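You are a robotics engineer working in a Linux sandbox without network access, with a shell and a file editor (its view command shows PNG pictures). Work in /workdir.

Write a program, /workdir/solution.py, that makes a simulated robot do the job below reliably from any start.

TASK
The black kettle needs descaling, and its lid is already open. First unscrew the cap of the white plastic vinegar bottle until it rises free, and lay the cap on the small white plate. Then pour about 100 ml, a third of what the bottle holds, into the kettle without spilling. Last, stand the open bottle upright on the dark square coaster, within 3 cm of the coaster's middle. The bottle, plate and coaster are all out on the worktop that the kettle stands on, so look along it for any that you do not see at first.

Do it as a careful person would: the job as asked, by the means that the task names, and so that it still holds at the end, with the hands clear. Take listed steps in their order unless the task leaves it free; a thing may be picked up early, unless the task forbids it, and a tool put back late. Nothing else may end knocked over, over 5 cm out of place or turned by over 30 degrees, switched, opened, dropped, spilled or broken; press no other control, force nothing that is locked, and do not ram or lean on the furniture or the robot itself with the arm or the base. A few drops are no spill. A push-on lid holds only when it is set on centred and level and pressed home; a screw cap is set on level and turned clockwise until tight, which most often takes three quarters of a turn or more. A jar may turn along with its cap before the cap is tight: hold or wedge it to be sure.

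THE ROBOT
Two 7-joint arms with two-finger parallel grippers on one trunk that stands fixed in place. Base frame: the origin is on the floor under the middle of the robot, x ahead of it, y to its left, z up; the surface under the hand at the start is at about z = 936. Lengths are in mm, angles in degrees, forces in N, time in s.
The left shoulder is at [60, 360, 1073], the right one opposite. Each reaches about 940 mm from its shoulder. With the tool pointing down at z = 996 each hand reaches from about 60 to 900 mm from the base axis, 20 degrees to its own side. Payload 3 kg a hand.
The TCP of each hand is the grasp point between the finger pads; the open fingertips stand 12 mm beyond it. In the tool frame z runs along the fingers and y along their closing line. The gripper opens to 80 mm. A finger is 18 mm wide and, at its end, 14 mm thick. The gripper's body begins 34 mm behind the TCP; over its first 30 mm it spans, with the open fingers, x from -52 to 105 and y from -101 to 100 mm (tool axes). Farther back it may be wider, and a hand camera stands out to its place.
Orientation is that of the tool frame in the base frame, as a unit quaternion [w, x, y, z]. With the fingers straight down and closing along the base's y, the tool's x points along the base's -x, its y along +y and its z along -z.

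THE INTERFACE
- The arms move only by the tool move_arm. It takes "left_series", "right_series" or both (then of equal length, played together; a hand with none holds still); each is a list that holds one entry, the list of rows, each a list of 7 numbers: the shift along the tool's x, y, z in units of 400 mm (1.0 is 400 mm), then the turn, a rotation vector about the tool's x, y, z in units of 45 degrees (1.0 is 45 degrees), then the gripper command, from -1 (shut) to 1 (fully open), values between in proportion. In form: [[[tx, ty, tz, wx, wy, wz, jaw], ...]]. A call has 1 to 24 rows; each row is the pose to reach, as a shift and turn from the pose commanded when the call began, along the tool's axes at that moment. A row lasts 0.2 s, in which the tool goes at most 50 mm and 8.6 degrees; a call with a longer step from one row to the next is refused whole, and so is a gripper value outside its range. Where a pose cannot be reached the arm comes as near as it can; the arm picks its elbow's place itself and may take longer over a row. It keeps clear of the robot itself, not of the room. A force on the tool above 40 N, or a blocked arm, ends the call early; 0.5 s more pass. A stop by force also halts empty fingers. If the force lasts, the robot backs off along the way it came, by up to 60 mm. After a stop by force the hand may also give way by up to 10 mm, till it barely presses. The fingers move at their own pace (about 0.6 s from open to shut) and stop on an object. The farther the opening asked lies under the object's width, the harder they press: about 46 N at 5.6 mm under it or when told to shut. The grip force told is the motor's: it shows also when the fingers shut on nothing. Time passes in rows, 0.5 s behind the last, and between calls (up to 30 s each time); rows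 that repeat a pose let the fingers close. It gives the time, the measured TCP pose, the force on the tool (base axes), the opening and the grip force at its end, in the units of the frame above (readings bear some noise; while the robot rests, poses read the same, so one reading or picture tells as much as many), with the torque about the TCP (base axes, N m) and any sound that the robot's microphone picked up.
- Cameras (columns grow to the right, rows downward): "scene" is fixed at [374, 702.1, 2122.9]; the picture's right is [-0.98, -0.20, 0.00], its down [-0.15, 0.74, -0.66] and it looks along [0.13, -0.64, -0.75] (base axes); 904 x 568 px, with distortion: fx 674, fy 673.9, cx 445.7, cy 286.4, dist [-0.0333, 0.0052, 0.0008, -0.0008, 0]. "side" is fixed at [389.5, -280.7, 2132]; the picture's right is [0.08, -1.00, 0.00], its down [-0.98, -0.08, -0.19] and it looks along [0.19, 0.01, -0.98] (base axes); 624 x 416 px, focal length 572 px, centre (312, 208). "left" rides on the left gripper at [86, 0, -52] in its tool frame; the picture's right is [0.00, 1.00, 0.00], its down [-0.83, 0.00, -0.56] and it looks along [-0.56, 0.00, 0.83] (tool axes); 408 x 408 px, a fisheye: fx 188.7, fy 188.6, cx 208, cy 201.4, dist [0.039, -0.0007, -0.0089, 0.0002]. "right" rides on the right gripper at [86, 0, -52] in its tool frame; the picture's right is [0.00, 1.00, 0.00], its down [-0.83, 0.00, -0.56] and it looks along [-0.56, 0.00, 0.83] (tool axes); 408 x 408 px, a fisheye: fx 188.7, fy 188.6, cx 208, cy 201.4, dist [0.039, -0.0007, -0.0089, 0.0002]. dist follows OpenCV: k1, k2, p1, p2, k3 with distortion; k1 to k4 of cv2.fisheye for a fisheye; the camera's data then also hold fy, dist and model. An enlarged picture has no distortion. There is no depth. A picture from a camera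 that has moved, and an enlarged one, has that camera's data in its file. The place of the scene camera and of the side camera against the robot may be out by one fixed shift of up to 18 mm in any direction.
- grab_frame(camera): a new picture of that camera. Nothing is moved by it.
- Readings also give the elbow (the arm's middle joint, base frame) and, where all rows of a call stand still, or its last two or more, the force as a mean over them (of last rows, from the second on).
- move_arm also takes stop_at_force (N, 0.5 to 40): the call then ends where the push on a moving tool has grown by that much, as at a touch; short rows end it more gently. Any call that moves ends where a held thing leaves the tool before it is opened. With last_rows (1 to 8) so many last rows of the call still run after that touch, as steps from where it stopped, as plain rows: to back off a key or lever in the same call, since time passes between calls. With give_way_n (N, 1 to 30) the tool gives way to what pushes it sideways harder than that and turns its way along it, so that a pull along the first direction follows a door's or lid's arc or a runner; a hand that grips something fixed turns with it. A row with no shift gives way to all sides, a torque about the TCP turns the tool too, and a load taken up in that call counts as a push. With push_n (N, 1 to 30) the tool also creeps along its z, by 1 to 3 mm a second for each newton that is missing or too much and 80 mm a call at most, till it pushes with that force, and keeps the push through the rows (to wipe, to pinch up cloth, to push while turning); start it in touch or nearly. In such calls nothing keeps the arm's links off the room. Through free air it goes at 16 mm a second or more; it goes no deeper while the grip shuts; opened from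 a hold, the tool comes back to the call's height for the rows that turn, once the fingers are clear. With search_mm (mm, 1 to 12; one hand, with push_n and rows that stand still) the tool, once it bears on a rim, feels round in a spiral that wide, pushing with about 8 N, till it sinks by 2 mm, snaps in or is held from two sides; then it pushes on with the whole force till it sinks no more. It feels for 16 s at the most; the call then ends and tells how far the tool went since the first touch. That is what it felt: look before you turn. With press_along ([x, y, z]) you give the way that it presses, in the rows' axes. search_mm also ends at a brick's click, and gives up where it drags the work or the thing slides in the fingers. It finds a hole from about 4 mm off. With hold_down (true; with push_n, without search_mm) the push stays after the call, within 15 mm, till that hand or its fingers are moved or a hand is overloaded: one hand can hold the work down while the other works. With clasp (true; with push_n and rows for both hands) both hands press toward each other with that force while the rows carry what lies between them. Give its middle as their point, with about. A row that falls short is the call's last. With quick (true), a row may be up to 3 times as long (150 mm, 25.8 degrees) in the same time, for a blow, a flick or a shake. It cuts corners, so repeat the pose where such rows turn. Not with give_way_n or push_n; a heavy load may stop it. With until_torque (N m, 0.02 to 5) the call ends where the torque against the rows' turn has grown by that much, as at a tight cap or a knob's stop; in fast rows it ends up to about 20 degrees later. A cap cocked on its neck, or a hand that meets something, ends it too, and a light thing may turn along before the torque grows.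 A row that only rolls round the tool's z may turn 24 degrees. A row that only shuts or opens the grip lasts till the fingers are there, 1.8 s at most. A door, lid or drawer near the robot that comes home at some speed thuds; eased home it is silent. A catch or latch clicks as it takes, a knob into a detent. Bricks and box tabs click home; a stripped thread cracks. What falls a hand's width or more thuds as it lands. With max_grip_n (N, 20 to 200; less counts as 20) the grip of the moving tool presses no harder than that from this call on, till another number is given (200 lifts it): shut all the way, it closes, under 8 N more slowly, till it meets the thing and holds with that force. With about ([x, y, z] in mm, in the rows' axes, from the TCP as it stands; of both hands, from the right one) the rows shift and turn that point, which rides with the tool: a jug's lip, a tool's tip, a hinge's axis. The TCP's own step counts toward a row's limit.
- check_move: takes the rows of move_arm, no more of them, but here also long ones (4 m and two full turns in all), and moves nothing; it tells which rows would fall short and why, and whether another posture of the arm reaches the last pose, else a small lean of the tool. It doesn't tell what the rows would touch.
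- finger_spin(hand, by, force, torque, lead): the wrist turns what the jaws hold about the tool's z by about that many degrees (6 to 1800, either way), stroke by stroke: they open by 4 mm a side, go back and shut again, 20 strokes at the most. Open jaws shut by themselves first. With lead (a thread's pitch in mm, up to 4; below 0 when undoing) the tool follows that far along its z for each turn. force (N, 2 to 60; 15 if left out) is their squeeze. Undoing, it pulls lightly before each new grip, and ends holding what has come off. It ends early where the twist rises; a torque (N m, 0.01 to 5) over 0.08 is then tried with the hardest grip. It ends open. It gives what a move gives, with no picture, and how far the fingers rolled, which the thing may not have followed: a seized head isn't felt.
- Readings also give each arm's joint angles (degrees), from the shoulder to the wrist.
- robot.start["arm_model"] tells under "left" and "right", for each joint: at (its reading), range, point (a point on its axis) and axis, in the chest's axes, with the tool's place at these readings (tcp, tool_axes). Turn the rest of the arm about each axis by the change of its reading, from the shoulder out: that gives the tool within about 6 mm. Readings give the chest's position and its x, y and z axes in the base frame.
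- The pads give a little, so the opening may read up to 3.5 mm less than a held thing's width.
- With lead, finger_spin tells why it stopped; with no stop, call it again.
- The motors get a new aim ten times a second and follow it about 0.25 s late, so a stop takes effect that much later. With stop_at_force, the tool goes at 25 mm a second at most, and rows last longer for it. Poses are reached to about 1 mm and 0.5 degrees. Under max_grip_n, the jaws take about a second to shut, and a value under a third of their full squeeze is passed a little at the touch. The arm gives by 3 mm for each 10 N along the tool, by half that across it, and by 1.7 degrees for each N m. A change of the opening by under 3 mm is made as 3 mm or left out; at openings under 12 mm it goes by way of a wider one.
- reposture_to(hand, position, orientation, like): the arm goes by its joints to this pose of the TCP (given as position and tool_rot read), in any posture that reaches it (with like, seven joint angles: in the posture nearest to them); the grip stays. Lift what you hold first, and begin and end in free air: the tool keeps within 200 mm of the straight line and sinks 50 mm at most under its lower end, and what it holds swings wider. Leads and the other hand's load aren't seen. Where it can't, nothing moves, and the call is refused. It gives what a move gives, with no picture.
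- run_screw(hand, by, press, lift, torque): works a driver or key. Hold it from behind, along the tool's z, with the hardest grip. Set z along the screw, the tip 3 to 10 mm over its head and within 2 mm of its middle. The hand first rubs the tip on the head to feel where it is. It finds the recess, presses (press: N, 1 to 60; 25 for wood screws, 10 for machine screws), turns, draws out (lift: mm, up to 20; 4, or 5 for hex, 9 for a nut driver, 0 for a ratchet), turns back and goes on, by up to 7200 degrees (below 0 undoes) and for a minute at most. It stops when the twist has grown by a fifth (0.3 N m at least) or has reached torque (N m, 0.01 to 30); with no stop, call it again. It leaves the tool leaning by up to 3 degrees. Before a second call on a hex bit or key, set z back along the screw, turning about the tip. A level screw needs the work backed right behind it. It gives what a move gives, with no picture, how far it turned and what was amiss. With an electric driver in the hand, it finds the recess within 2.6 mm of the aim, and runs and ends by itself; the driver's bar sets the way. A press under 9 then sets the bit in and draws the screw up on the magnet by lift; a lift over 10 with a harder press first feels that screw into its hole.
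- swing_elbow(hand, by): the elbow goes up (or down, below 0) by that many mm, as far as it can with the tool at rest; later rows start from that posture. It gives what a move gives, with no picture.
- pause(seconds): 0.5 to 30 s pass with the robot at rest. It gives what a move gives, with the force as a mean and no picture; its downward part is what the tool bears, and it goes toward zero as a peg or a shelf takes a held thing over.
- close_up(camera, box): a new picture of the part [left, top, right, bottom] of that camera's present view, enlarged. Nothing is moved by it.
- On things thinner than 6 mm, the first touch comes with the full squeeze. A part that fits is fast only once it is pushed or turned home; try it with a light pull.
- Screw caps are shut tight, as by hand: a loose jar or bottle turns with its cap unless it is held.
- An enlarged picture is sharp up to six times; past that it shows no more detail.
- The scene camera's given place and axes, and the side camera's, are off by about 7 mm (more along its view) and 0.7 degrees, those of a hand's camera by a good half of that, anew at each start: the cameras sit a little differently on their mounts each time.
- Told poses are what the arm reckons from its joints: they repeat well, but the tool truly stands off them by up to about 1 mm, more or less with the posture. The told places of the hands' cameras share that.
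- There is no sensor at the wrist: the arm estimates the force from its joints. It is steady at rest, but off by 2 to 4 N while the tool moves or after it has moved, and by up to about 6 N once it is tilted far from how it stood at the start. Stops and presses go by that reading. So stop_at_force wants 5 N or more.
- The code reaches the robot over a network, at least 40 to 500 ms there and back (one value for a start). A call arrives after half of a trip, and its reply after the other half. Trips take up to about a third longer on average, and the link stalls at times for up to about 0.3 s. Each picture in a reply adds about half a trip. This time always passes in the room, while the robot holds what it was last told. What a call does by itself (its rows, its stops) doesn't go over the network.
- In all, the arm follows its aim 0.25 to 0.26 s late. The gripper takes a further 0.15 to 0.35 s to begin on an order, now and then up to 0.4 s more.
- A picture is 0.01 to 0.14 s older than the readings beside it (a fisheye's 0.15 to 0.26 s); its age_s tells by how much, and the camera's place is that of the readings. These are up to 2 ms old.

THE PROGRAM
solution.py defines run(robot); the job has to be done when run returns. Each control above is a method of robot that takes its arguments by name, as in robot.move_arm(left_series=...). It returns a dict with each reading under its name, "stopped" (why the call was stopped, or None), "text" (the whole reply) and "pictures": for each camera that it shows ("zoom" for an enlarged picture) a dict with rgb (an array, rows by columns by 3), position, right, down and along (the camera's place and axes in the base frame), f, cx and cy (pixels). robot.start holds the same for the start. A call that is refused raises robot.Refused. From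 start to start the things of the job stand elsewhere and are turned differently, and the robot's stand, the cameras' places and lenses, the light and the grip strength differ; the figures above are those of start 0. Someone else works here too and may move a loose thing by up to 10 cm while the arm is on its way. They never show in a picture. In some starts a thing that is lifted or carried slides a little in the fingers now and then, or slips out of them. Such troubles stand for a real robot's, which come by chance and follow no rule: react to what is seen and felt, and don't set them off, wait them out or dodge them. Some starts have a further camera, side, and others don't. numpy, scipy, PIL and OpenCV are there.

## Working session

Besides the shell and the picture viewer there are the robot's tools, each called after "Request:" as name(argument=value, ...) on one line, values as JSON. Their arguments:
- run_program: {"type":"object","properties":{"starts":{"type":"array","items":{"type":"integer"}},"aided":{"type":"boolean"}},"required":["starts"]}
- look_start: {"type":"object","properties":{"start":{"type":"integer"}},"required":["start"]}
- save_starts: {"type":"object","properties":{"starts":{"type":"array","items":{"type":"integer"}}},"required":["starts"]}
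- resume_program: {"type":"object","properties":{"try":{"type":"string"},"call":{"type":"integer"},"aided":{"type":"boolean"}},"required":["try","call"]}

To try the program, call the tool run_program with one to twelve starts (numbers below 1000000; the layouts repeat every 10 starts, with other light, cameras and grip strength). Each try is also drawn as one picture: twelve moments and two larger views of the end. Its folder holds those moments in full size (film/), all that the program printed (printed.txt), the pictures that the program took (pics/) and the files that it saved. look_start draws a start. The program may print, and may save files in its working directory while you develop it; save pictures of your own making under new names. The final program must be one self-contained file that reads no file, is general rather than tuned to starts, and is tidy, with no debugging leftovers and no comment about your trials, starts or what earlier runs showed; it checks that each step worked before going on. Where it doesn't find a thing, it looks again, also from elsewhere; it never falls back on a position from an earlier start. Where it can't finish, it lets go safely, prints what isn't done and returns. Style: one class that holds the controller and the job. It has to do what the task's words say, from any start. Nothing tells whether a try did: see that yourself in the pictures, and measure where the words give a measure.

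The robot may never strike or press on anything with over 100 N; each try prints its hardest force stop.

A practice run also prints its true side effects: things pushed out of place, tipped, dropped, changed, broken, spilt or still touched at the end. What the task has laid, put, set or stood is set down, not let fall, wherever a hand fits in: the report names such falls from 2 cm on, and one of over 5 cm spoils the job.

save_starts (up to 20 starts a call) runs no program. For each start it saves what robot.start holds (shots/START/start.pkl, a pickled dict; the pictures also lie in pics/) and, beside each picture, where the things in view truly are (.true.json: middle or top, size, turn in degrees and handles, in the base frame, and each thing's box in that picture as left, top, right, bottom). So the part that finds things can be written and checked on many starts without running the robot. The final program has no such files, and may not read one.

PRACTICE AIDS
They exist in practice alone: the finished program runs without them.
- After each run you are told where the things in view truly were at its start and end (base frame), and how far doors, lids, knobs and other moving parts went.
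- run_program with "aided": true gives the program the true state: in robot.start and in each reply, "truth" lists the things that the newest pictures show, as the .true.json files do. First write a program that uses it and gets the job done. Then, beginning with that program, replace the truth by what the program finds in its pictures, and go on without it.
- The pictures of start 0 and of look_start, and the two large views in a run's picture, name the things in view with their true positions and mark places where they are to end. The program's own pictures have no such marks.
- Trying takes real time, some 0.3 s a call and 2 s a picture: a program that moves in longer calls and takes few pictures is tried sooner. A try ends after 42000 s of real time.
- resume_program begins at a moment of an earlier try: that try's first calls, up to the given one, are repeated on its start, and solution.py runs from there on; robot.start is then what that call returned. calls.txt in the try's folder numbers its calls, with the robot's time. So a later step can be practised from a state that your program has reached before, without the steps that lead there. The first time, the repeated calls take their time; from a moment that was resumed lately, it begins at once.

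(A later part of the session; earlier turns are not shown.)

```bash
cd /workdir; ls; ls dev dev/parts runs; cat dev/mk.sh; wc dev/parts/*; nproc; free -g
```

```text
dev
pics
runs
shots
solution.py
start0
view
dev:
base.py
e1.py
e2.py
e3.py
e4.py
e5.py
fl.py
geo.py
kin.py
mk.sh
mont.py
parts
pm.py
pourgeo.py
reach.py
rp.py
s1.py
s10.py
s2.py
s3.py
s4.py
s5.py
s6.py
s7.py
s8.py
s9.py
sim_meter.py
t1.py
t2.py
t3.py
t4.py
t5.py
t6.py
t7.py
t8.py
t9.py
vis.py
vt.py

dev/parts:
a_vision.py
b_job.py
b_job_v1.txt
z_log.py

runs:
002_start6
003_start6
004_start6
005_start6
006_start6
007_start6
008_start20
008_start21
009_start20
009_start21
010_start22
010_start23
010_start24
010_start25
010_start26
010_start27
010_start28
010_start29
011_start23
011_start29
cd /workdir; cat dev/parts/a_vision.py dev/parts/b_job.py dev/parts/z_log.py > solution.py; python3 -c "import solution"
  267  1786 13969 dev/parts/a_vision.py
  594  2983 27031 dev/parts/b_job.py
  433  1972 18848 dev/parts/b_job_v1.txt
   78   507  4252 dev/parts/z_log.py
 1372  7248 64100 total
2
               total        used        free      shared  buff/cache   available
Mem:               3           0           3           0           0           3
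Swap:              0           0           0
```

```bash
cd /workdir; cat dev/parts/b_job.py
```

```text
SHOULDERS = {"left": np.array([60.0, 360.0]), "right": np.array([60.0, -360.0])}
LOOKOUTS = np.array([[380.0, 250, 1330], [500, 220, 1280], [450, 20, 1350], [420, -130, 1380]])
READY = np.array([470.0, -220, 1250])
READY_HEADING = -50.0
READY_JOINTS = [27, -20, 19, 143, -83, 90, -56]
TRAVEL_Z = 1200.0
CARRY_Z = TABLE_Z + 35
CUPBOARD_MARGIN = 255.0
ATTEMPTS = 6

# The bottle's foot and axes in the frame of the hand that holds it. The bottle's x axis runs along the fingers.
HELD_FOOT = np.array([-72.0, 0, 6])
HELD_AXES = np.array([[0.0, 0, 1], [0, -1, 0], [1, 0, 0]])
CAP_MIN_WIDTH = 31.5
CAP_UNDER_TCP = 13.0
PLATE_FLOOR = 8.0
COASTER_HEIGHT = 6.0

# The bottle's foot, from the kettle's, and the hand's heading where the camera sees the kettle beside the bottle.
STAGING = np.array([-290.0, 130, 100])
STAGING_HEADING = -83.0

# Tilt of the bottle; how far its mouth then stands short of the kettle's axis and above the kettle's rim.
POUR_PATH = np.array([(0, 215, 150), (30, 135, 130), (50, 78, 100), (62, 42, 77), (70, 22, 61), (80, 18, 48),
                      (92, 18, 39), (100, 18, 35)], float)

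# Tilt of the bottle and how much it then keeps below its lip.
KEPT = np.array([(66, 512), (70, 485), (74, 443), (78, 378), (82, 299), (86, 218), (90, 139), (94, 70), (97, 35)], float)
DOSE = 100.0
ML_PER_NEWTON = 101.0
DRAIN_TIME = 3.4

ROW_TIME, CALL_TAIL, ARM_LAG = 0.2, 0.5, 0.25


def downward(yaw):
    return turn(UP, yaw) @ np.diag([-1.0, 1, -1])


def distance(a, b):
    """Distance along the worktop."""
    return np.linalg.norm(np.asarray(a)[..., :2] - np.asarray(b)[..., :2], axis=-1)


def eased(steps):
    """Shares of a way for about so many rows, gently started and ended."""
    count = max(1, int(np.ceil(steps)))
    return np.cumsum(np.convolve(np.ones(count), np.ones(3))) / (3 * count)


def easy_heading(foot):
    """The direction in which the right hand points most easily when it holds a bottle at foot."""
    shoulder = SHOULDERS["right"]
    bend = np.interp(distance(foot, shoulder), [400, 550, 750, 850, 900], [70, 60, 50, 40, 30])
    return bearing(foot[:2] - shoulder) - bend


def wrist_gap(foot, heading, place):
    """How far a place lies from the right hand and wrist when they hold a bottle at foot."""
    behind = -turn(UP, heading)[:, 0]
    return distance(place, foot + behind * np.clip((place - foot) @ behind, 0, 300))


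def seat(hold):
    """The held bottle's foot and axes in the tool frame, given its slide, its sideways roll and its lean."""
    slide, roll, lean = hold
    askew = turn(UP, roll) @ turn(Y, lean)
    return askew @ (HELD_FOOT - slide * X), askew @ HELD_AXES


def drained(course, fills, times):
    """How much has left bottles of these fills at these times, if tilted along a course of (time, tilt)."""
    tick = 0.02
    ticks = np.arange(course[0][0], np.max(times) + 2 * tick, tick)
    lost = [np.zeros_like(fills)]
    for kept in np.interp(np.interp(ticks, *np.transpose(course)), *KEPT.T):
        lost.append(lost[-1] + tick * np.maximum(fills - lost[-1] - kept, 0) / DRAIN_TIME)
    return np.array(lost)[np.searchsorted(ticks, times)]


class Descaling:
    def __init__(self, robot):
        self.robot = robot
        self.now = robot.start
        self.jaws = {"left": 1.0, "right": 1.0}
        self.cameras = {hand: (CAMERA_PLACE, CAMERA_AXES, 0.3) for hand in ("left", "right")}
        self.clear_x = self.pose("left")[0][0] + 30
        self.things = {}
        self.hold = None
        self.has_cap = False
        self.capped = True
        self.course = [(self.now["clock"], 0.0)]

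    def run(self):
        steps = [("finding the things", self.survey),
                 ("unscrewing the cap", self.unscrew),
                 ("laying the cap on the plate", self.lay_cap),
                 ("pouring the vinegar into the kettle", self.pour),
                 ("standing the bottle on the coaster", self.stand_on_coaster)]
        for index, (deed, step) in enumerate(steps):
            try:
                if not any(step() for _ in range(ATTEMPTS)):
                    raise RuntimeError(f"{deed} did not work")
            except (RuntimeError, self.robot.Refused) as trouble:
                print(f"Stopped: {trouble}. Not done: {', '.join(name for name, _ in steps[index:])}.")
                self.let_go()
                return
        print("Done.")

    def let_go(self):
        """Set down what the hands still hold and clear them."""
        for free_hand in (self.free_left, self.free_right):
            try:
                free_hand()
            except (RuntimeError, self.robot.Refused) as trouble:
                print(f"A hand could not be cleared: {trouble}.")

    def free_left(self):
        if self.has_cap:
            self.clear_left()
            self.move("left", self.things["plate"].foot + 60 * UP, downward(0))
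            self.lower_to_touch("left", TABLE_Z + CAP_UNDER_TCP)
            self.has_cap = False
        self.grip("left", max(self.width("left"), 56))
        self.park_left()

    def free_right(self):
        tilt = np.degrees(np.arccos(np.clip(self.pose("right")[1][2, 0], -1, 1)))
        if self.hold is not None and tilt > 10:
            self.course = [(self.now["clock"], tilt)]
            self.tip(0)
            self.stage()
        if self.hold is not None:
            self.put_back()
        self.release_bottle()

    # Moving

    def call(self, control, **arguments):
        self.now = getattr(self.robot, control)(**arguments)
        return self.now

    def pose(self, hand):
        w, x, y, z = self.now[f"{hand}_tool_rot"]
        return np.array(self.now[f"{hand}_position"], float), Rotation.from_quat([x, y, z, w]).as_matrix()

    def width(self, hand):
        return self.now[f"{hand}_gripper_width"]

    def follow(self, hand, poses, **options):
        """Pass through poses, one a row. Returns why the arm stopped early, if it did."""
        for first in range(0, len(poses), 24):
            position, rotation = self.pose(hand)
            rows = [[*(rotation.T @ (place - position) / 400),
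                     *Rotation.from_matrix(rotation.T @ axes).as_rotvec(degrees=True) / 45, self.jaws[hand]]
                    for place, axes in poses[first:first + 24]]
            stopped = self.call("move_arm", **{f"{hand}_series": [np.round(rows, 6).tolist()]}, **options)["stopped"]
            if stopped:
                return stopped
        return None

    def glide(self, hand, poses):
        """Pass through poses in free air. False if a held thing was lost on the way."""
        stopped = self.follow(hand, poses)
        if self.lost_load(hand):
            return False
        if stopped or np.linalg.norm(self.pose(hand)[0] - poses[-1][0]) > 8:
            raise RuntimeError(f"the {hand} hand did not get where it should ({stopped or 'out of reach'})")
        return True

    def move(self, hand, position, rotation=None, step=35, swing=7):
        """Glide straight to a pose, by at most step and swing a row."""
        start, axes = self.pose(hand)
        turning = np.zeros(3) if rotation is None else Rotation.from_matrix(axes.T @ rotation).as_rotvec(degrees=True)
        shares = eased(max(np.linalg.norm(position - start) / step, np.linalg.norm(turning) / swing))
        return self.glide(hand, [(start + (position - start) * share, axes @ turn(turning, share)) for share in shares])

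    def rise(self, hand, height):
        position = self.pose(hand)[0]
        return position[2] > height - 3 or self.move(hand, np.array([*position[:2], height]), step=25)

    def lower_to_touch(self, hand, height):
        """Lower the load till it bears, as it should with the TCP near this height. False if it was lost."""
        for _ in range(ATTEMPTS):
            start, rotation = self.pose(hand)
            poses = [(np.array([*start[:2], z]), rotation) for z in np.arange(start[2] - 2, height - 12, -2)]
            touched = self.follow(hand, poses, stop_at_force=5)
            if self.lost_load(hand):
                return False
            level = self.pose(hand)[0][2]
            if touched and (level < height + 4 or start[2] - 3 < level < height + 15):
                return True
        raise RuntimeError(f"the {hand} hand's load did not come to rest where it should")

    def grip(self, hand, opening):
        self.jaws[hand] = min(opening, 80) / 40 - 1
        self.follow(hand, [self.pose(hand)] * 2)

    def lost_load(self, hand):
        """Notice from the jaws' width that the cap or the bottle has gone."""
        if hand == "left" and self.has_cap and not CAP_MIN_WIDTH < self.width(hand) < 40:
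            self.has_cap = False
            return True
        if hand == "right" and self.hold is not None and not 60 < self.width(hand) < 75:
            self.hold = None
            self.things["bottle"].seen = False
            return True
        return False

    def clear_left(self):
        """Bring the left hand out from under the wall cupboards and up over the things."""
        if self.pose("left")[0][0] > self.clear_x + 5:
            self.rise("left", TABLE_Z + 80)
            self.move("left", np.array([self.clear_x, *self.pose("left")[0][1:]]))
        self.rise("left", TRAVEL_Z)

    def park_left(self, place=LOOKOUTS[0]):
        self.clear_left()
        self.move("left", np.array([min(place[0], self.clear_x), *place[1:]]), downward(0))

    # Seeing

    def picture(self, hand):
        return self.robot.grab_frame(camera=hand)["pictures"][hand]

    def tool_view(self, hand, picture):
        """A picture with the hand's own gripper blanked, placed in the tool frame."""
        view = make_view(picture)
        if self.width(hand) > 79:
            self.cameras[hand] = max(self.cameras[hand], calibrate(view), key=lambda mount: mount[2])
        view.eye, view.axes, _ = self.cameras[hand]
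        hide(view, own_parts(self.width(hand)))
        return view

    def view(self, hand, picture=None):
        """What a hand's camera sees of the room, with the grippers and the hand's own load blanked."""
        view = self.tool_view(hand, picture or self.picture(hand))
        position, rotation = self.pose(hand)
        parts = []
        if hand == "left" and self.has_cap:
            parts.append(revolve([(-8, 22), (18, 22)]))
        if hand == "right" and self.hold is not None:
            foot, axes = seat(self.hold)
            parts += [part * [1.06, 1.06, 1] @ axes.T + foot for part in SHAPES[self.shape("bottle")][1]]
        other_position, other_rotation = self.pose("left" if hand == "right" else "right")
        for part in OTHER_HAND:
            part = (part @ other_rotation.T + other_position - position) @ rotation
            if (part.mean(0) - view.eye) @ view.axes[:, 2] > 0:
                parts.append(part)
        hide(view, parts)
        return moved(view, position, rotation)

    def shape(self, name):
        return "open bottle" if name == "bottle" and not self.capped else name

    def spot(self, name, views, area=WORKTOP, base=TABLE_Z):
        """Note where a thing stands if the views show it."""
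        found = locate(views, self.shape(name), area, base)
        if found:
            self.things[name] = found
        return bool(found)

    def search(self, name):
        """Look for a thing all along the worktop, from one lookout of the left hand after another."""
        for lookout in LOOKOUTS:
            self.park_left(lookout)
            found = self.spot(name, [self.view("left")])
            if found:
                break
        self.park_left()
        return found

    def find(self, name):
        """Where a thing stands; it is searched for if it has not been seen or has been lost from sight."""
        if not (name in self.things and self.things[name].seen) and not self.search(name):
            raise RuntimeError(f"the {name} is not to be seen")
        return self.things[name].foot

    def stays(self, name, hand, slack):
        """Look at a thing again. False if it is not within slack of where it was."""
        old, views = self.things[name], [self.view(hand)]
        new = refine(views, self.shape(name), old.foot, old.yaw)
        self.note("refine", name, new)
        if new.support > 0.45:
            self.things[name] = new
        elif not self.spot(name, views, np.array([old.foot[:2] - 130, old.foot[:2] + 130]), old.foot[2]):
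            old.seen = False
        return self.things[name].seen and distance(old.foot, self.things[name].foot) < slack

    def measure_hold(self):
        """See from its shoulder and neck how the bottle sits in the fingers."""
        view = self.tool_view("right", self.picture("right"))

        def upper_outline(eye):
            points, tangents = silhouette(SHAPES[self.shape("bottle")][1], eye, 1.5)
            return points[points[:, 2] > 100], tangents[points[:, 2] > 100]

        hold, support = max((fit_outline([view], None, upper_outline, seat, guess)
                             for guess in block(range(0, 49, 8), [-4, 0, 4], [0])), key=lambda fit: fit[1])
        self.note("hold", hold, support)
        if support > 0.5:
            self.hold = hold

    # Handling the bottle

    def hand_pose(self, place, axes, height=0.0):
        """The right hand's pose that gives the bottle these axes, with its point at that height at place."""
        hold = np.zeros(3) if self.hold is None else self.hold
        foot, held_axes = seat(hold)
        rotation = axes @ seat(hold * [1, 1, 0])[1].T
        return place - rotation @ (foot + height * held_axes[:, 2]), rotation

    def bottle_point(self, height=0.0):
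        """Where the held bottle's axis is, at this height over its foot."""
        position, rotation = self.pose("right")
        foot, axes = seat(self.hold)
        return position + rotation @ (foot + height * axes[:, 2])

    def heading(self):
        return bearing(self.pose("right")[1][:, 2])

    def heading_for(self, foot):
        """A heading for the right hand at foot that keeps it away from the plate and the kettle."""
        easy = easy_heading(foot)

        def cost(heading):
            plate, kettle = (wrist_gap(foot, heading, self.things[name].foot) for name in ("plate", "kettle"))
            return max(0, 150 - plate) ** 2 / 100 + max(0, 230 - kettle) + abs(heading - easy)

        return min(np.arange(easy - 5, min(easy + 26, bearing(foot[:2] - SHOULDERS["right"]) - 15), 5), key=cost)

    def take_bottle(self):
        """Have the bottle in the right hand."""
        for _ in range(ATTEMPTS):
            if self.hold is None and self.close_in():
                self.grip("right", 0)
                self.hold = np.zeros(3)
                self.lost_load("right")
            if self.hold is not None:
                return
        raise RuntimeError("the bottle could not be taken")

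    def close_in(self):
        """Bring the open right hand round the bottle, looking on the way. False if the bottle has moved."""
        self.release_bottle()
        axes = turn(UP, self.heading_for(self.find("bottle")))
        for back, up, slack in ((90, TRAVEL_Z - TABLE_Z + HELD_FOOT[0], 20), (90, 90, 15), (90, 0, 15), (45, 0, 5)):
            self.move("right", *self.hand_pose(self.things["bottle"].foot + axes @ [-back, 0, up], axes), step=25)
            if not self.stays("bottle", "right", slack):
                return False
        return self.move("right", *self.hand_pose(self.things["bottle"].foot, axes), step=15)

    def release_bottle(self):
        """Open the right hand, draw it back from the bottle and raise it."""
        if self.jaws["right"] < 1:
            self.hold = None
            self.grip("right", 80)
            position, rotation = self.pose("right")
            self.move("right", position + rotation @ [0, 0, -85] + 3 * UP, step=15)
        self.rise("right", TRAVEL_Z)

    def carry(self, foot, heading, step=20):
        return self.move("right", *self.hand_pose(foot, turn(UP, heading)), step=step, swing=5)

    def lift_bottle(self):
        """Take the bottle and lift it clear of the worktop. False if it has to be taken anew."""
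        self.take_bottle()
        foot = self.bottle_point()
        return foot[2] > CARRY_Z - 10 or (self.carry(np.array([*foot[:2], CARRY_Z]), self.heading(), step=10)
                                          and self.keeps_hold(12))

    def keeps_hold(self, slide, roll=8):
        """True if the bottle has slid and rolled by less than this. Else it is put back, to be taken anew."""
        self.measure_hold()
        if self.hold[0] < slide and abs(self.hold[1]) < roll:
            return True
        self.put_back()
        return False

    def put_back(self):
        """Stand the bottle where it last stood and let it go."""
        foot = self.things["bottle"].foot
        if self.set_down(foot, self.heading_for(foot)):
            self.release_bottle()

    def set_down(self, foot, heading):
        """Carry the upright bottle to just over foot and lower it till it stands. False if it was lost."""
        if distance(self.bottle_point(), foot) > 15:
            if not self.carry(np.array([*foot[:2], CARRY_Z]), heading):
                return False
            self.measure_hold()
        if not self.lower_to_touch("right", foot[2] - HELD_FOOT[0] + self.hold[0]):
            return False
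        self.things["bottle"].foot = np.array([*self.bottle_point(60)[:2], foot[2]])
        return True

    def shift_bottle(self, shortfall):
        """Have the bottle stand, held, on a free spot of the worktop where shortfall is not positive."""
        self.take_bottle()
        bottle, plate, coaster, kettle = (self.things[name].foot for name in ("bottle", "plate", "coaster", "kettle"))

        def cost(place):
            wants = [shortfall(place), 400 - distance(place, SHOULDERS["right"]), 2 * (125 - distance(place, coaster)),
                     210 - wrist_gap(place, easy_heading(place), plate), 250 - distance(place, kettle)]
            return 10 * np.maximum(wants, 0).sum() + distance(place, bottle)

        spot = min(block(self.clear_x - np.arange(0, 170, 10), np.arange(-480, 0, 10), [TABLE_Z]), key=cost)
        return distance(spot, bottle) < 20 or (self.lift_bottle() and self.set_down(spot, easy_heading(spot)))

    # The job

    def survey(self):
        views = [self.view(hand, self.robot.start["pictures"][hand]) for hand in ("left", "right")]
        names = ("kettle", "bottle", "plate", "coaster")
        for name in names:
            self.spot(name, views)
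        for name in names:
            self.find(name)
        self.clear_x = self.things["kettle"].foot[0] - CUPBOARD_MARGIN
        self.park_left()
        x, y, z, w = Rotation.from_matrix(turn(UP, READY_HEADING) @ HELD_AXES.T).as_quat()
        self.call("reposture_to", hand="right", position=READY.tolist(), orientation=[w, x, y, z], like=READY_JOINTS)
        return np.linalg.norm(self.pose("right")[0] - READY) < 8

    def unscrew(self):
        if not (self.shift_bottle(lambda place: distance(place, SHOULDERS["left"]) - 715) and self.keeps_hold(10, 2.5)):
            return False
        foot = np.array([*self.bottle_point(BOTTLE_HEIGHT)[:2], TABLE_Z])
        self.move("left", foot + UP * (BOTTLE_HEIGHT + 75), downward(self.heading() - 30))
        seen = refine([self.view("left")], "bottle", foot, 0)
        self.note("refine", "bottle", seen)
        if seen.support > 0.45 and distance(seen.foot, foot) < 10:
            foot = seen.foot
        self.grip("left", 56)
        self.move("left", foot + UP * BOTTLE_HEIGHT, step=15)
        self.grip("left", 0)
        if self.width("left") < CAP_MIN_WIDTH:
            raise RuntimeError("the cap is not to be found")
        for _ in range(3):
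            self.call("finger_spin", hand="left", by=-720, force=40, torque=2.0, lead=-3)
            position, rotation = self.pose("left")
            upward = [(position + UP * height, rotation) for height in range(3, 19, 3)]
            if self.now["left_gripper_force"] > 3 and not self.follow("left", upward, stop_at_force=10):
                break
            if self.width("left") < CAP_MIN_WIDTH:
                break
        else:
            raise RuntimeError("the cap does not come off")
        self.has_cap, self.capped = True, False
        self.rise("left", TRAVEL_Z)
        return True

    def hover_left(self, name):
        """Bring the left hand down to just over a thing, looking on the way. False if the thing has moved."""
        self.find(name)
        self.clear_left()
        for height, leeway, slack in ((TRAVEL_Z - TABLE_Z, 0, 25), (130, 60, 15), (50, 200, 10)):
            place = self.things[name].foot + height * UP
            place[0] = min(place[0], self.clear_x + leeway)
            if not (self.move("left", place, downward(0)) and self.stays(name, "left", slack)):
                return False
        return True

    def fetch_cap(self):
        """Take the cap up again after it has left the fingers, from the worktop or else from the bottle's neck."""
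        self.grip("left", 80)
        if not self.search("cap"):
            return self.unscrew() and self.has_cap
        cap = self.things["cap"].foot
        if not (self.shift_bottle(lambda place: 230 - wrist_gap(place, easy_heading(place), cap))
                and self.hover_left("cap")):
            return False
        self.grip("left", 56)
        self.move("left", self.things["cap"].foot + UP * (CAP_UNDER_TCP + 2), step=10)
        self.grip("left", 0)
        self.has_cap = True
        return not self.lost_load("left") and self.rise("left", TABLE_Z + 80)

    def lay_cap(self):
        if not ((self.has_cap or self.fetch_cap()) and self.hover_left("plate")):
            return False
        floor = self.things["plate"].foot + PLATE_FLOOR * UP
        felt = (self.move("left", floor + UP * (CAP_UNDER_TCP + 12), step=12)
                and self.lower_to_touch("left", floor[2] + CAP_UNDER_TCP))
        self.has_cap = False
        self.grip("left", 56)
        self.rise("left", TABLE_Z + 90)
        views = [self.view("left")]
        fits = [refine(views, "cap", floor + shift, 0) for shift in block([-15, 0, 15], [-15, 0, 15], [0])]
        self.note("refine", "cap", max(fits, key=lambda fit: fit.support))
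        self.grip("left", 80)
        self.park_left()
        return max(fit.support for fit in fits) > 0.4 or (felt and not self.search("cap"))

    def stage(self):
        """Hold the upright bottle a little way before the kettle."""
        return self.carry(self.things["kettle"].foot + STAGING, STAGING_HEADING)

    def pour_pose(self, tilt):
        kettle = self.things["kettle"]
        frame = turn(UP, np.clip(kettle.yaw + 5, -115, -95))
        short, above = (np.interp(tilt, POUR_PATH[:, 0], POUR_PATH[:, column]) for column in (1, 2))
        short += self.hold[0] * np.interp(tilt, [70, 80], [0.5, 0])
        mouth = kettle.foot + frame @ [-8, -short, KETTLE_HEIGHT + above]
        return self.hand_pose(mouth, frame @ turn(X, -tilt), BOTTLE_HEIGHT)

    def tip(self, tilt, wait=0.0):
        """After waiting, tilt the bottle along the pouring path and note when it had which tilt."""
        start = self.course[-1][1]
        tilts = start + (tilt - start) * eased(abs(tilt - start) / 3)
        still = [self.pose("right")] * round(wait / ROW_TIME)
        if not self.glide("right", still + [self.pour_pose(angle) for angle in tilts]):
            raise RuntimeError("the bottle slipped out of the hand")
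        times = self.now["clock"] - CALL_TAIL + ARM_LAG - ROW_TIME * np.arange(len(tilts), -1, -1)
        self.course += zip(times, [start, *tilts])

    def weigh(self):
        """The time and the force on the resting right hand."""
        self.follow("right", [self.pose("right")])
        return self.now["clock"] - CALL_TAIL - ROW_TIME / 2, np.array(self.now["right_mean force"])

    def meter(self):
        """Tilt the bottle step by step till the dose has run out, right it and return how much ran out.

        Forces compare only while the arm rests. The losses felt at rest tell the bottle's fill, and the fill tells
        what runs out while the arm moves.
        """
        fills, losses = np.arange(150.0, 480, 2), []
        self.course = self.course[-1:]
        self.tip(81)
        before = self.weigh()
        for _ in range(14):
            after = self.weigh()
            if np.linalg.norm((after[1] - before[1])[:2]) < 0.15:
                losses.append((before[0], after[0], (after[1] - before[1])[2] * ML_PER_NEWTON))
            period, before = after[0] - before[0], after
            if not losses or losses[-1][1] < after[0]:
                continue
            starts, ends, felt = np.transpose(losses)
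            misfit = drained(self.course, fills, ends) - drained(self.course, fills, starts) - felt[:, None]
            fill = fills[np.argmin((misfit ** 2).sum(0))]
            waits = np.arange(0, period + 0.3, ROW_TIME)
            totals = drained(self.course, fill, after[0] + period + 0.45 + waits)
            tilt, goal = self.course[-1][1], np.interp(DOSE + 35 - fill, -KEPT[:, 1], KEPT[:, 0])
            self.note("meter", round(after[0], 2), tilt, "felt", felt[-1], "fill", fill, "total", totals[0], "goal", goal)
            if totals[-1] > DOSE:
                self.tip(0, waits[np.argmin(abs(totals - DOSE))])
                return min(totals, key=lambda total: abs(total - DOSE))
            if goal > tilt + 1 and totals[-1] < DOSE - 15:
                self.tip(min(goal, tilt + 4))
                before = self.weigh()
        self.tip(0)
        raise RuntimeError("the dose did not run out")

    def pour(self):
        self.find("kettle")
        if not (self.lift_bottle() and self.stage() and self.keeps_hold(20) and self.stays("kettle", "right", 20)
                and self.move("right", *self.pour_pose(0), step=20, swing=5)):
            return False
        self.tip(64)
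        self.measure_hold()
        if self.hold[0] > 30:
            self.tip(0)
            return False
        print(f"Poured about {self.meter():.0f} ml.")
        self.measure_hold()
        self.stage()
        return True

    def stand_on_coaster(self):
        if not self.lift_bottle():
            return False
        heading = self.heading_for(self.find("coaster"))
        if not self.carry(self.things["coaster"].foot + [-30, -130, 45], heading - 10):
            return False
        self.measure_hold()
        if not self.stays("coaster", "left", 20):
            self.stage()
            return False
        if not self.set_down(self.things["coaster"].foot + COASTER_HEIGHT * UP, heading):
            return False
        self.release_bottle()
        self.stays("coaster", "left", 0)
        self.stays("bottle", "right", 0)
        return distance(self.find("bottle"), self.things["coaster"].foot) < 20

    def note(self, *values):
        pass


def run(robot):
    Descaling(robot).run()
```

```bash
cd /workdir; cat dev/parts/a_vision.py; cat dev/parts/z_log.py; cat dev/sim_meter.py
```

```text
"""Descaling the kettle: uncap the vinegar, pour 100 ml into the kettle, stand the bottle on the coaster.

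The right hand holds the bottle from the side, the left hand works the cap from above. Things are found by
fitting their outlines in the hand cameras' pictures, and the pour is metered by the bottle's loss of weight.
Lengths are in mm, angles in degrees, forces in N, volumes in ml.
"""
from types import SimpleNamespace

import cv2
import numpy as np
from scipy.ndimage import map_coordinates
from scipy.optimize import least_squares
from scipy.spatial.transform import Rotation

X, Y, UP = np.eye(3)
TABLE_Z = 936.0
WORKTOP = np.array([[340.0, -760.0], [1000.0, 420.0]])

CAMERA_PLACE = np.array([86.0, 0.0, -52.0])
CAMERA_AXES = np.array([[0, 1, 0], [-0.8269, 0, -0.5624], [-0.5624, 0, 0.8269]]).T
OPEN_PAD = np.array([[9, 40, 8.7], [9, 48.9, 8.7], [9, 48.9, -5.7], [-9, 48.7, -5.6], [-9, 41, -5.4]])
FINGER = np.array([[x, y, z] for x in (-11, 11) for y, z in ((-2, 13), (14, 13), (-2, -7), (12, -34), (32, -22))])

EDGE_KERNEL = np.array([1, 1, 1, 0.6, 0, -0.6, -1, -1, -1]) / 3.6

BOTTLE_PROFILE = [(0, 31), (2, 34.5), (6, 36), (116, 36), (120, 35.6), (124, 34.7), (128, 33), (164, 15)]
BOTTLE_HEIGHT = 188.0
KETTLE_HEIGHT = 212.0


def turn(axis, degrees):
    return Rotation.from_rotvec(np.radians(degrees) * np.asarray(axis, float)).as_matrix()


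def bearing(vector):
    return np.degrees(np.arctan2(vector[1], vector[0]))


def revolve(profile, centre=(0, 0, 0), axes=np.eye(3)):
    """Points on the surface that a (height, radius) profile sweeps round the z axis."""
    angles = np.linspace(0, 2 * np.pi, 48, endpoint=False)
    return np.array([[r * np.cos(a), r * np.sin(a), z] for z, r in profile for a in angles]) @ axes.T + centre


def block(xs, ys, zs):
    """All points with these coordinates."""
    return np.array([[x, y, z] for x in xs for y in ys for z in zs], float)


# A shape is the picture layer it stands out in, its convex parts, points inside it and points just outside it.
# The x axis of these last two is turned toward the camera.
BODY_PARTS = [revolve(BOTTLE_PROFILE), revolve([(164, 15), (188, 15.2)]), revolve([(170, 17.5), (172.5, 17.5)])]
BOTTLE_INSIDE = np.vstack([block([0], [-25, 0, 25], range(5, 130, 20)), block([0], [0], [145, 165, 180])])
BOTTLE_OUTSIDE = np.vstack([block([0], [-52, 52], range(5, 130, 20)), block([52], [-20, 0, 20], [0])])
SHAPES = {
    "bottle": ("pale", BODY_PARTS + [revolve([(175, 18), (191, 18)])], BOTTLE_INSIDE, BOTTLE_OUTSIDE),
    "open bottle": ("pale", BODY_PARTS, BOTTLE_INSIDE, BOTTLE_OUTSIDE),
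    "cap": ("pale", [revolve([(0, 18), (16, 18)])], revolve([(8, 4), (8, 11)])[::6], revolve([(8, 30)])[::4]),
    "plate": ("pale", [revolve([(0, 50), (15, 84), (17, 84)])],
              revolve([(10, 30), (14, 66)])[::4], revolve([(14, 100)])[::2]),
    "coaster": ("dark", [block([-48, 48], [-48, 48], [0, 6])],
                revolve([(6, 15), (6, 38)])[::4], revolve([(6, 78)])[::2]),
    "kettle": ("dark", [revolve([(16, 80), (212, 58)]), revolve([(0, 88), (28, 88)]),
                        np.array([[-80, 0, 212], [-54, 18, 212], [-54, -18, 212], [-60, 0, 188]]),
                        revolve([(-2, 56), (2, 56)], (53, 0, 273), turn(Y, 82)),
                        revolve([(72, 10), (185, 10)], (125, 0, 0)),
                        revolve([(55, 8), (118, 8)], (0, 0, 193), turn(Y, 90))],
               np.vstack([block([0], [-48, 0, 48], range(20, 200, 35)), block([68], [-20, 20], [15])]),
               np.vstack([block([0], [-106, 106], [10, 30]), block([75], [-75, 75], [0]), block([106], [-30, 30], [0])])),
}
OTHER_HAND = [block([-35, 25], [-103, 103], [-32, -115]), block([20, 110], [-26, 26], [-32, -90]),
              block([-60, 60], [-60, 60], [-115, -330])]
KETTLE_LID_SIDE = np.vstack([block([128], [0], range(80, 190, 15)), block([54], [-35, 0, 35], [255, 272, 290])])


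def project(view, points):
    """Fisheye pixels of points."""
    local = (points - view.eye) @ view.axes
    off_axis = np.hypot(local[..., 0], local[..., 1]) + 1e-9
    angle = np.minimum(np.arctan2(off_axis, local[..., 2]), 1.5)
    radius = angle * np.polyval([*view.dist[::-1], 1.0], angle ** 2)
    return local[..., :2] * (radius / off_axis)[..., None] * view.focal + view.centre


def sample(layer, pixels):
    return map_coordinates(layer, np.moveaxis(pixels[..., ::-1], -1, 0), order=1, cval=np.nan)


def mean_seen(values):
    """Mean over the last axis of what is not hidden, and the share that is not."""
    seen = np.isfinite(values)
    return np.nansum(values, axis=-1) / np.maximum(seen.sum(-1), 1), seen.mean(-1)


def make_view(picture):
    """A picture as two layers, both near 0 on the wooden worktop, with its camera placed in the tool frame."""
    red, _, blue = np.moveaxis(picture["rgb"].astype(float), 2, 0)
    wood = (red - blue > 0.25 * (red + blue)) & (red > 70)
    wood_red, wood_blue = (np.median(red[wood]), np.median(blue[wood])) if wood.sum() > 2000 else (180.0, 80.0)
    pale = (blue - red * wood_blue / wood_red) / (0.6 * red + 0.4 * wood_red)
    return SimpleNamespace(layers={"pale": pale, "dark": 1 - red / wood_red},
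                           eye=CAMERA_PLACE, axes=CAMERA_AXES, dist=list(picture["dist"]),
                           focal=np.array([picture["f"], picture["fy"]]),
                           centre=np.array([picture["cx"], picture["cy"]]) - 0.5)


def moved(view, position, rotation):
    """The same view with its camera carried from a frame with this pose into that frame's parent."""
    return SimpleNamespace(**{**vars(view), "eye": position + rotation @ view.eye, "axes": rotation @ view.axes})


def hide(view, parts):
    """Blank these convex parts, and what lies outside the lens's circle."""
    rows, columns = np.indices(view.layers["pale"].shape)
    mask = (np.hypot(columns - view.centre[0], rows - view.centre[1]) > 1.13 * view.focal[0]).astype(np.uint8)
    for part in parts:
        outline, _ = silhouette([part], view.eye, 2.0)
        cv2.fillPoly(mask, [np.round(project(view, outline)).astype(np.int32)], 1)
    view.layers = {name: np.where(mask, np.nan, layer) for name, layer in view.layers.items()}


def trace(corners, spacing):
    """Evenly spaced points along a polyline, and its direction at each."""
    legs = np.diff(corners, axis=0)
    lengths = np.linalg.norm(legs, axis=1) + 1e-9
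    ends = np.cumsum(lengths)
    along = np.arange(spacing / 2, ends[-1], spacing)
    leg = np.searchsorted(ends, along)
    tangents = legs[leg] / lengths[leg, None]
    return corners[leg + 1] - tangents * (ends[leg] - along)[:, None], tangents


def silhouette(parts, eye, spacing):
    """Points and tangents of the outline that convex parts together show to the eye, clockwise in a picture."""
    facing = Rotation.align_vectors([np.vstack(parts).mean(0) - eye], [UP])[0].as_matrix()

    def flatten(points):
        local = (points - eye) @ facing
        return (1000 * local[:, :2] / np.maximum(local[:, 2:], 1.0)).astype(np.float32)

    hulls = [part[cv2.convexHull(flatten(part), returnPoints=False)[:, 0]] for part in parts]
    polygons = [flatten(hull) for hull in hulls]
    outline = []
    for hull, own in zip(hulls, polygons):
        points, tangents = trace(np.vstack([hull, hull[:1]]), spacing)
        free = [all(other is own or cv2.pointPolygonTest(other, (float(u), float(v)), False) < 0 for other in polygons)
                for u, v in flatten(points)]
        outline.append(np.hstack([points, tangents])[free])
    return np.split(np.vstack(outline), 2, axis=1)


def find_edges(view, layer, points, tangents, reach):
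    """Near each outline point, the pixel where the layer falls outward, the normal and the edge's weight."""
    pixels = project(view, points)
    along = project(view, points + 0.1 * tangents) - pixels
    normals = along[:, ::-1] * [1, -1] / (np.linalg.norm(along, axis=1, keepdims=True) + 1e-12)
    steps = np.arange(-reach - 2, reach + 2.01, 0.5)
    across = pixels[:, None] + steps[:, None] * normals[:, None]
    falls = {name: np.lib.stride_tricks.sliding_window_view(sample(values, across), 9, axis=1) @ EDGE_KERNEL
             for name, values in view.layers.items()}
    seen = np.isfinite(falls["pale"][:, 2 * reach])
    fall = np.nan_to_num(falls[layer] if layer else np.hypot(1.5 * falls["pale"], falls["dark"]))
    offsets = steps[4:-4]
    best = 1 + np.argmax((fall * (1 - 0.4 * (offsets / reach) ** 2))[:, 1:-1], axis=1)
    before, peak, after = (fall[np.arange(len(best)), best + k] for k in (-1, 0, 1))
    offset = offsets[best] + 0.25 * np.clip((before - after) / np.minimum(before - 2 * peak + after, -1e-6), -2, 2)
    weight = np.clip((peak - 0.04) / 0.08, 0, 1) * (peak >= np.maximum(before, after))
    return (pixels + offset[:, None] * normals)[seen], normals[seen], weight[seen], seen


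def fit_outline(views, layer, outline_from, pose_of, guess, reaches=(10, 6, 3, 2)):
    """Refine the parameters of pose_of until an outline lies on the pictures' edges.

    outline_from gives the outline for an eye in the thing's own frame. Also returns the share that found an edge.
    """
    guess = params = np.array(guess, float)
    for reach in reaches:
        position, rotation = pose_of(params)
        matches = []
        for view in views:
            points, tangents = outline_from((view.eye - position) @ rotation)
            placed = points @ rotation.T + position
            zoom = max(1.0, view.focal[0] / np.median(np.linalg.norm(placed - view.eye, axis=1)))
            edge, normal, weight, seen = find_edges(view, layer, placed, tangents @ rotation.T, round(reach * zoom))
            matches.append((view, points[seen], edge, normal / zoom, weight))

        def gaps(trial):
            position, rotation = pose_of(trial)
            return np.concatenate([weight * ((project(view, points @ rotation.T + position) - edge) * normal).sum(1)
                                   for view, points, edge, normal, weight in matches] + [0.01 * (trial - guess)])

        params = least_squares(gaps, params, loss="cauchy", f_scale=reach / 4, max_nfev=20).x
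    weights = np.concatenate([match[-1] for match in matches])
    return params, (weights * (abs(gaps(params)[:len(weights)]) < 1.3 * weights)).sum() / max(len(weights), 20)


def calibrate(view):
    """The camera's true place and axes in the tool frame, from where it sees the black pads of the open jaws."""
    outline = [np.vstack(halves) for halves in zip(trace(OPEN_PAD, 1.0), trace((OPEN_PAD * [1, -1, 1])[::-1], 1.0))]

    def pads_pose(params):
        roll = turn(CAMERA_AXES[:, 2], -params[3])
        return CAMERA_PLACE - roll @ (CAMERA_PLACE + params[:3]), roll

    params, support = fit_outline([view], "dark", lambda eye: outline, pads_pose, np.zeros(4), (8, 5, 3, 2, 1))
    return CAMERA_PLACE + params[:3], CAMERA_AXES @ turn(UP, params[3]), support


def likeness(views, name, places):
    """How well a thing standing at each of these places would explain the pictures, from 0 to 1."""
    layer, _, inside, outside = SHAPES[name]
    total, weights = 0.0, 0.0
    for view in views:
        toward = (view.eye - places) * [1, 1, 0]
        toward /= np.linalg.norm(toward, axis=1, keepdims=True) + 1e-9
        axes = np.stack([toward, np.cross(UP, toward), np.broadcast_to(UP, toward.shape)], axis=1)
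        shade = np.clip((view.layers[layer] - 0.08) / 0.16 if layer == "pale" else (view.layers[layer] - 0.4) / 0.2, 0, 1)
        (within, seen_in), (around, seen_out) = (mean_seen(sample(shade, project(view, places[:, None] + probes @ axes)))
                                                 for probes in (inside, outside))
        total += seen_in * seen_out * within * (1 - around)
        weights += seen_in * seen_out
    return total / np.maximum(weights, 0.6)


def refine(views, name, foot, yaw):
    """Fit a standing thing's place, and its yaw if it shows one, from a close guess."""
    layer, parts, _, _ = SHAPES[name]
    turns = name in ("kettle", "coaster")
    (x, y, yaw), support = fit_outline(
        views, layer if turns or name == "plate" else None, lambda eye: silhouette(parts, eye, 3.0),
        lambda params: (np.array([*params[:2], foot[2]]), turn(UP, params[2] * turns)), [*foot[:2], yaw])
    return SimpleNamespace(foot=np.array([x, y, foot[2]]), yaw=yaw, support=support, seen=True)


def locate(views, name, area=WORKTOP, base=TABLE_Z):
    """The foot position and the yaw of a thing that stands within area, or None."""
    places = block(*(np.arange(low, high, 10.0) for low, high in area.T), [base])
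    scores = likeness(views, name, places)
    for _ in range(3):
        place = places[np.argmax(scores)]
        if scores.max() < 0.35:
            break
        yaws = range(0, 90, 15) if name == "coaster" else [lid_bearing(views, place) if name == "kettle" else 0]
        best = max((refine(views, name, place, yaw) for yaw in yaws), key=lambda fit: fit.support)
        if best.support > 0.35:
            best.score = scores.max()
            return best
        scores[np.linalg.norm(places - place, axis=1) < 30] = 0
    return None


def lid_bearing(views, place):
    """The side on which a kettle at this place has its handle and its open lid."""
    yaws = np.arange(-265, 95, 10)
    probes = place + np.array([KETTLE_LID_SIDE @ turn(UP, yaw).T for yaw in yaws])
    scores = 0.0
    for view in views:
        bare = SimpleNamespace(**vars(view))
        hide(bare, [SHAPES["kettle"][1][0] * [1.1, 1.1, 1.05] + place])
        scores += np.nansum(np.clip((sample(bare.layers["dark"], project(bare, probes)) - 0.4) / 0.2, -0.3, 1), axis=1)
    return yaws[np.argmax(scores)]


def own_parts(width):
    """The gripper's parts that its own camera sees, in the tool frame."""
    fingers = [(FINGER + Y * width / 2) * [1, side, 1] for side in (1, -1)]
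    return fingers + [block([-60, 22], [y, y + 75], [-34, -90]) for y in (-150, -75, 0, 75)]


import pickle, traceback, io
OUT = io.StringIO()
def say(*a): print(*a, file=OUT)
np.set_printoptions(precision=1, suppress=True, linewidth=200)
TRUE = {'kettle': 'electric kettle', 'bottle': 'white vinegar bottle', 'coaster': 'slate coaster', 'plate': 'used plate', 'cap': 'lid'}


class Logged(Descaling):
    def __init__(self, robot):
        super().__init__(robot)
        self.T = {t['name']: t for t in robot.start.get('truth', [])}
        self.n = 0; self.log = []; self.shots = []

    def true_foot(self, name):
        t = self.T.get(TRUE[name])
        if not t: return None
        c = np.array(t['centre'], float)
        if name == 'kettle': c -= 31.5 * turn(UP, t['yaw'])[:, 0]
        return c

    def call(self, control, **k):
        import sys
        raw = self.robot.grab_frame(**k) if control == 'grab_frame' else super().call(control, **k)
        r = {**self.now, 'stopped': None, **raw}; self.n += 1
        f = sys._getframe(1); who = []
        while f.f_code.co_name not in ('run', '<genexpr>'):
            if f.f_code.co_name not in ('follow', 'call', 'picture'): who.append(f.f_code.co_name)
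            f = f.f_back
        old = dict(self.T)
        for t in r.get('truth', []): self.T[t['name']] = t
        s = ''
        for name, key in TRUE.items():
            if key in old and np.linalg.norm(np.subtract(old[key]['centre'], self.T[key]['centre'])) > 2.5 and not (name == 'bottle' and self.hold is not None) and not (name == 'cap' and (self.has_cap or (self.hold is not None and self.capped))):
                s += f" MOVED {name} {old[key]['centre']}->{self.T[key]['centre']} tilt {self.T[key].get('tilt')}"
        now = {t['name']: t for t in r.get('truth', [])}
        if self.hold is not None and TRUE['bottle'] in now:
            p, R = self.pose('right'); t = now[TRUE['bottle']]
            s += f" B {(t['centre'] - p) @ R} t{t['tilt']}/{np.degrees(np.arccos(min(1, R[2, 0]))):.0f}"
        if self.has_cap and 'lid' in now:
            p, R = self.pose('left'); t = now['lid']; s += f" C {(t['centre'] - p) @ R} t{t['tilt']}"
        h = 'left' if 'left_series' in k or 'left' in (k.get('hand'), k.get('camera')) else 'right'
        if 'weigh' in who: s += f" M {r.get('right_mean force')} T {r['right_wrist_torque']}"
        short = [(a, r[a]) for a in r if 'short' in a]
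        say(f"{self.n} {r['clock']:.1f} {'<'.join(who)} {h[0]} {np.array(r[h + '_position'])} F{np.array(r[h + '_ft_force'])} w{r[h + '_gripper_width']}/{r[h + '_gripper_force']:.0f}{s}",
              'STOP ' + r['stopped'] if r['stopped'] else '', short or '', *[r[a] for a in r if 'sound' in a or 'heard' in a])
        e = {a: b for a, b in r.items() if a != 'pictures'}
        e.update(control=control, args=k, who=who, T=dict(self.T), hold=self.hold, has_cap=self.has_cap, capped=self.capped, n=self.n,
                 things={a: dict(vars(b)) for a, b in self.things.items()})
        if control == 'grab_frame': e['picture'] = r['pictures'][k['camera']]; e['hand'] = k['camera']
        self.log.append(e)
        return r

    def picture(self, hand):
        return self.call('grab_frame', camera=hand)['pictures'][hand]

    def spot(self, name, views, *a, **k):
        ok = super().spot(name, views, *a, **k); f = self.things.get(name); t = self.true_foot(name)
        say('     spot', name, 'NOT FOUND' if not ok else f"{f.foot} yaw {f.yaw:.0f} score {f.score:.2f} sup {f.support:.2f} err {(f.foot - t)[:2] if t is not None else ''}")
        return ok

    def note(self, *v):
        if v[0] == 'refine':
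            t = self.true_foot(v[1]); v = ('refine', v[1], v[2].foot, round(v[2].yaw), v[2].support, 'err', (v[2].foot - t)[:2] if t is not None else '')
        say('     ', *[round(a, 2) if isinstance(a, float) else a for a in v])


def run(robot):
    job = Logged(robot)
    try:
        job.run()
    except Exception:
        print(traceback.format_exc())
    start = {a: b for a, b in robot.start.items() if a != 'pictures'}
    start['pictures'] = {h: robot.start['pictures'][h] for h in ('left', 'right') if h in robot.start.get('pictures', {})}
    pickle.dump(dict(start=start, cameras=job.cameras, log=job.log), open('log.pkl', 'wb'))
    open('log.txt', 'w').write(OUT.getvalue())
"""offline test of meter() against a stand-in flow law"""
from rp import *
class Fake(Descaling):
    def __init__(s,V0,law,lat,off,rs):
        s.V=s.V0=V0; s.law=law; s.lat=lat; s.t=0; s.cmd=[(-1,64.)]; s.course=[(0,64.)]; s.now={'clock':0}; s.off=off; s.rs=rs; s.bias=np.zeros(3); s.active=0; s.top=0
    def adv(s,T):
        W=[]
        for _ in range(int(round(T/0.01))):
            s.t+=0.01; th=np.interp(s.t-0.25,*np.transpose(s.cmd))+s.off; s.active+=0.01*(th>74); s.top=max(s.top,th)
            s.V-=0.01*s.law(max(s.V-np.interp(th,*KEPT.T),0)); W.append(s.V)
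        return np.mean(W)
    def pose(s,h): return None
    def pour_pose(s,a): return a
    def follow(s,h,poses):
        s.adv(s.lat*s.rs.uniform(1,1.5)); s.cmd.append((s.t,s.cmd[-1][1])); mv=any(p is not None for p in poses)
        for i,p in enumerate(poses): s.cmd.append((s.t+0.2*(i+1),s.cmd[-1][1] if p is None else p))
        m=s.adv(0.2*len(poses)); s.adv(0.5)
        if mv: s.bias=s.rs.randn(3)*0.6
        s.now={'clock':round(s.t,1),'right_mean force':np.round(s.bias+[0,0,-m/101]+s.rs.randn(3)*0.015,2)}
    def glide(s,h,poses): s.follow(h,poses); return True
if __name__=='__main__':
  rs=np.random.RandomState(0)
  for name,law in (('lin3.4',lambda e:e/3.4),('lin2.5',lambda e:e/2.5),('lin4.5',lambda e:e/4.5),('pow1.5',lambda e:13*(e/45)**1.5),('pow2',lambda e:13*(e/45)**2)):
    R=[]
    for V0 in (220,250,270,285,300,315,330,350,380):
        r=[]
        for k in range(8):
            f=Fake(V0,law,rs.uniform(.04,.5),rs.randn()*.5,rs)
            try: f.meter()
            except RuntimeError: print('raise',V0)
            r.append((f.V0-f.V,f.active,f.top))
        R.append(r)
    R=np.array(R); print(name,'mean',R[...,0].mean(1).round(),'min/max',R[...,0].min().round(),R[...,0].max().round(),'time',R[...,1].mean(1),'top',R[...,2].max().round(1))
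```

```bash
cd /workdir; ls runs/005_start6 runs/006_start6 runs/007_start6; cat runs/005_start6/printed.txt | cut -c1-260 | tail -70
```

```text
runs/005_start6:
calls.txt
film
film.png
log.json
printed.txt
solution.py

runs/006_start6:
calls.txt
film
film.png
printed.txt
solution.py

runs/007_start6:
calls.txt
film
film.png
printed.txt
solution.py
```

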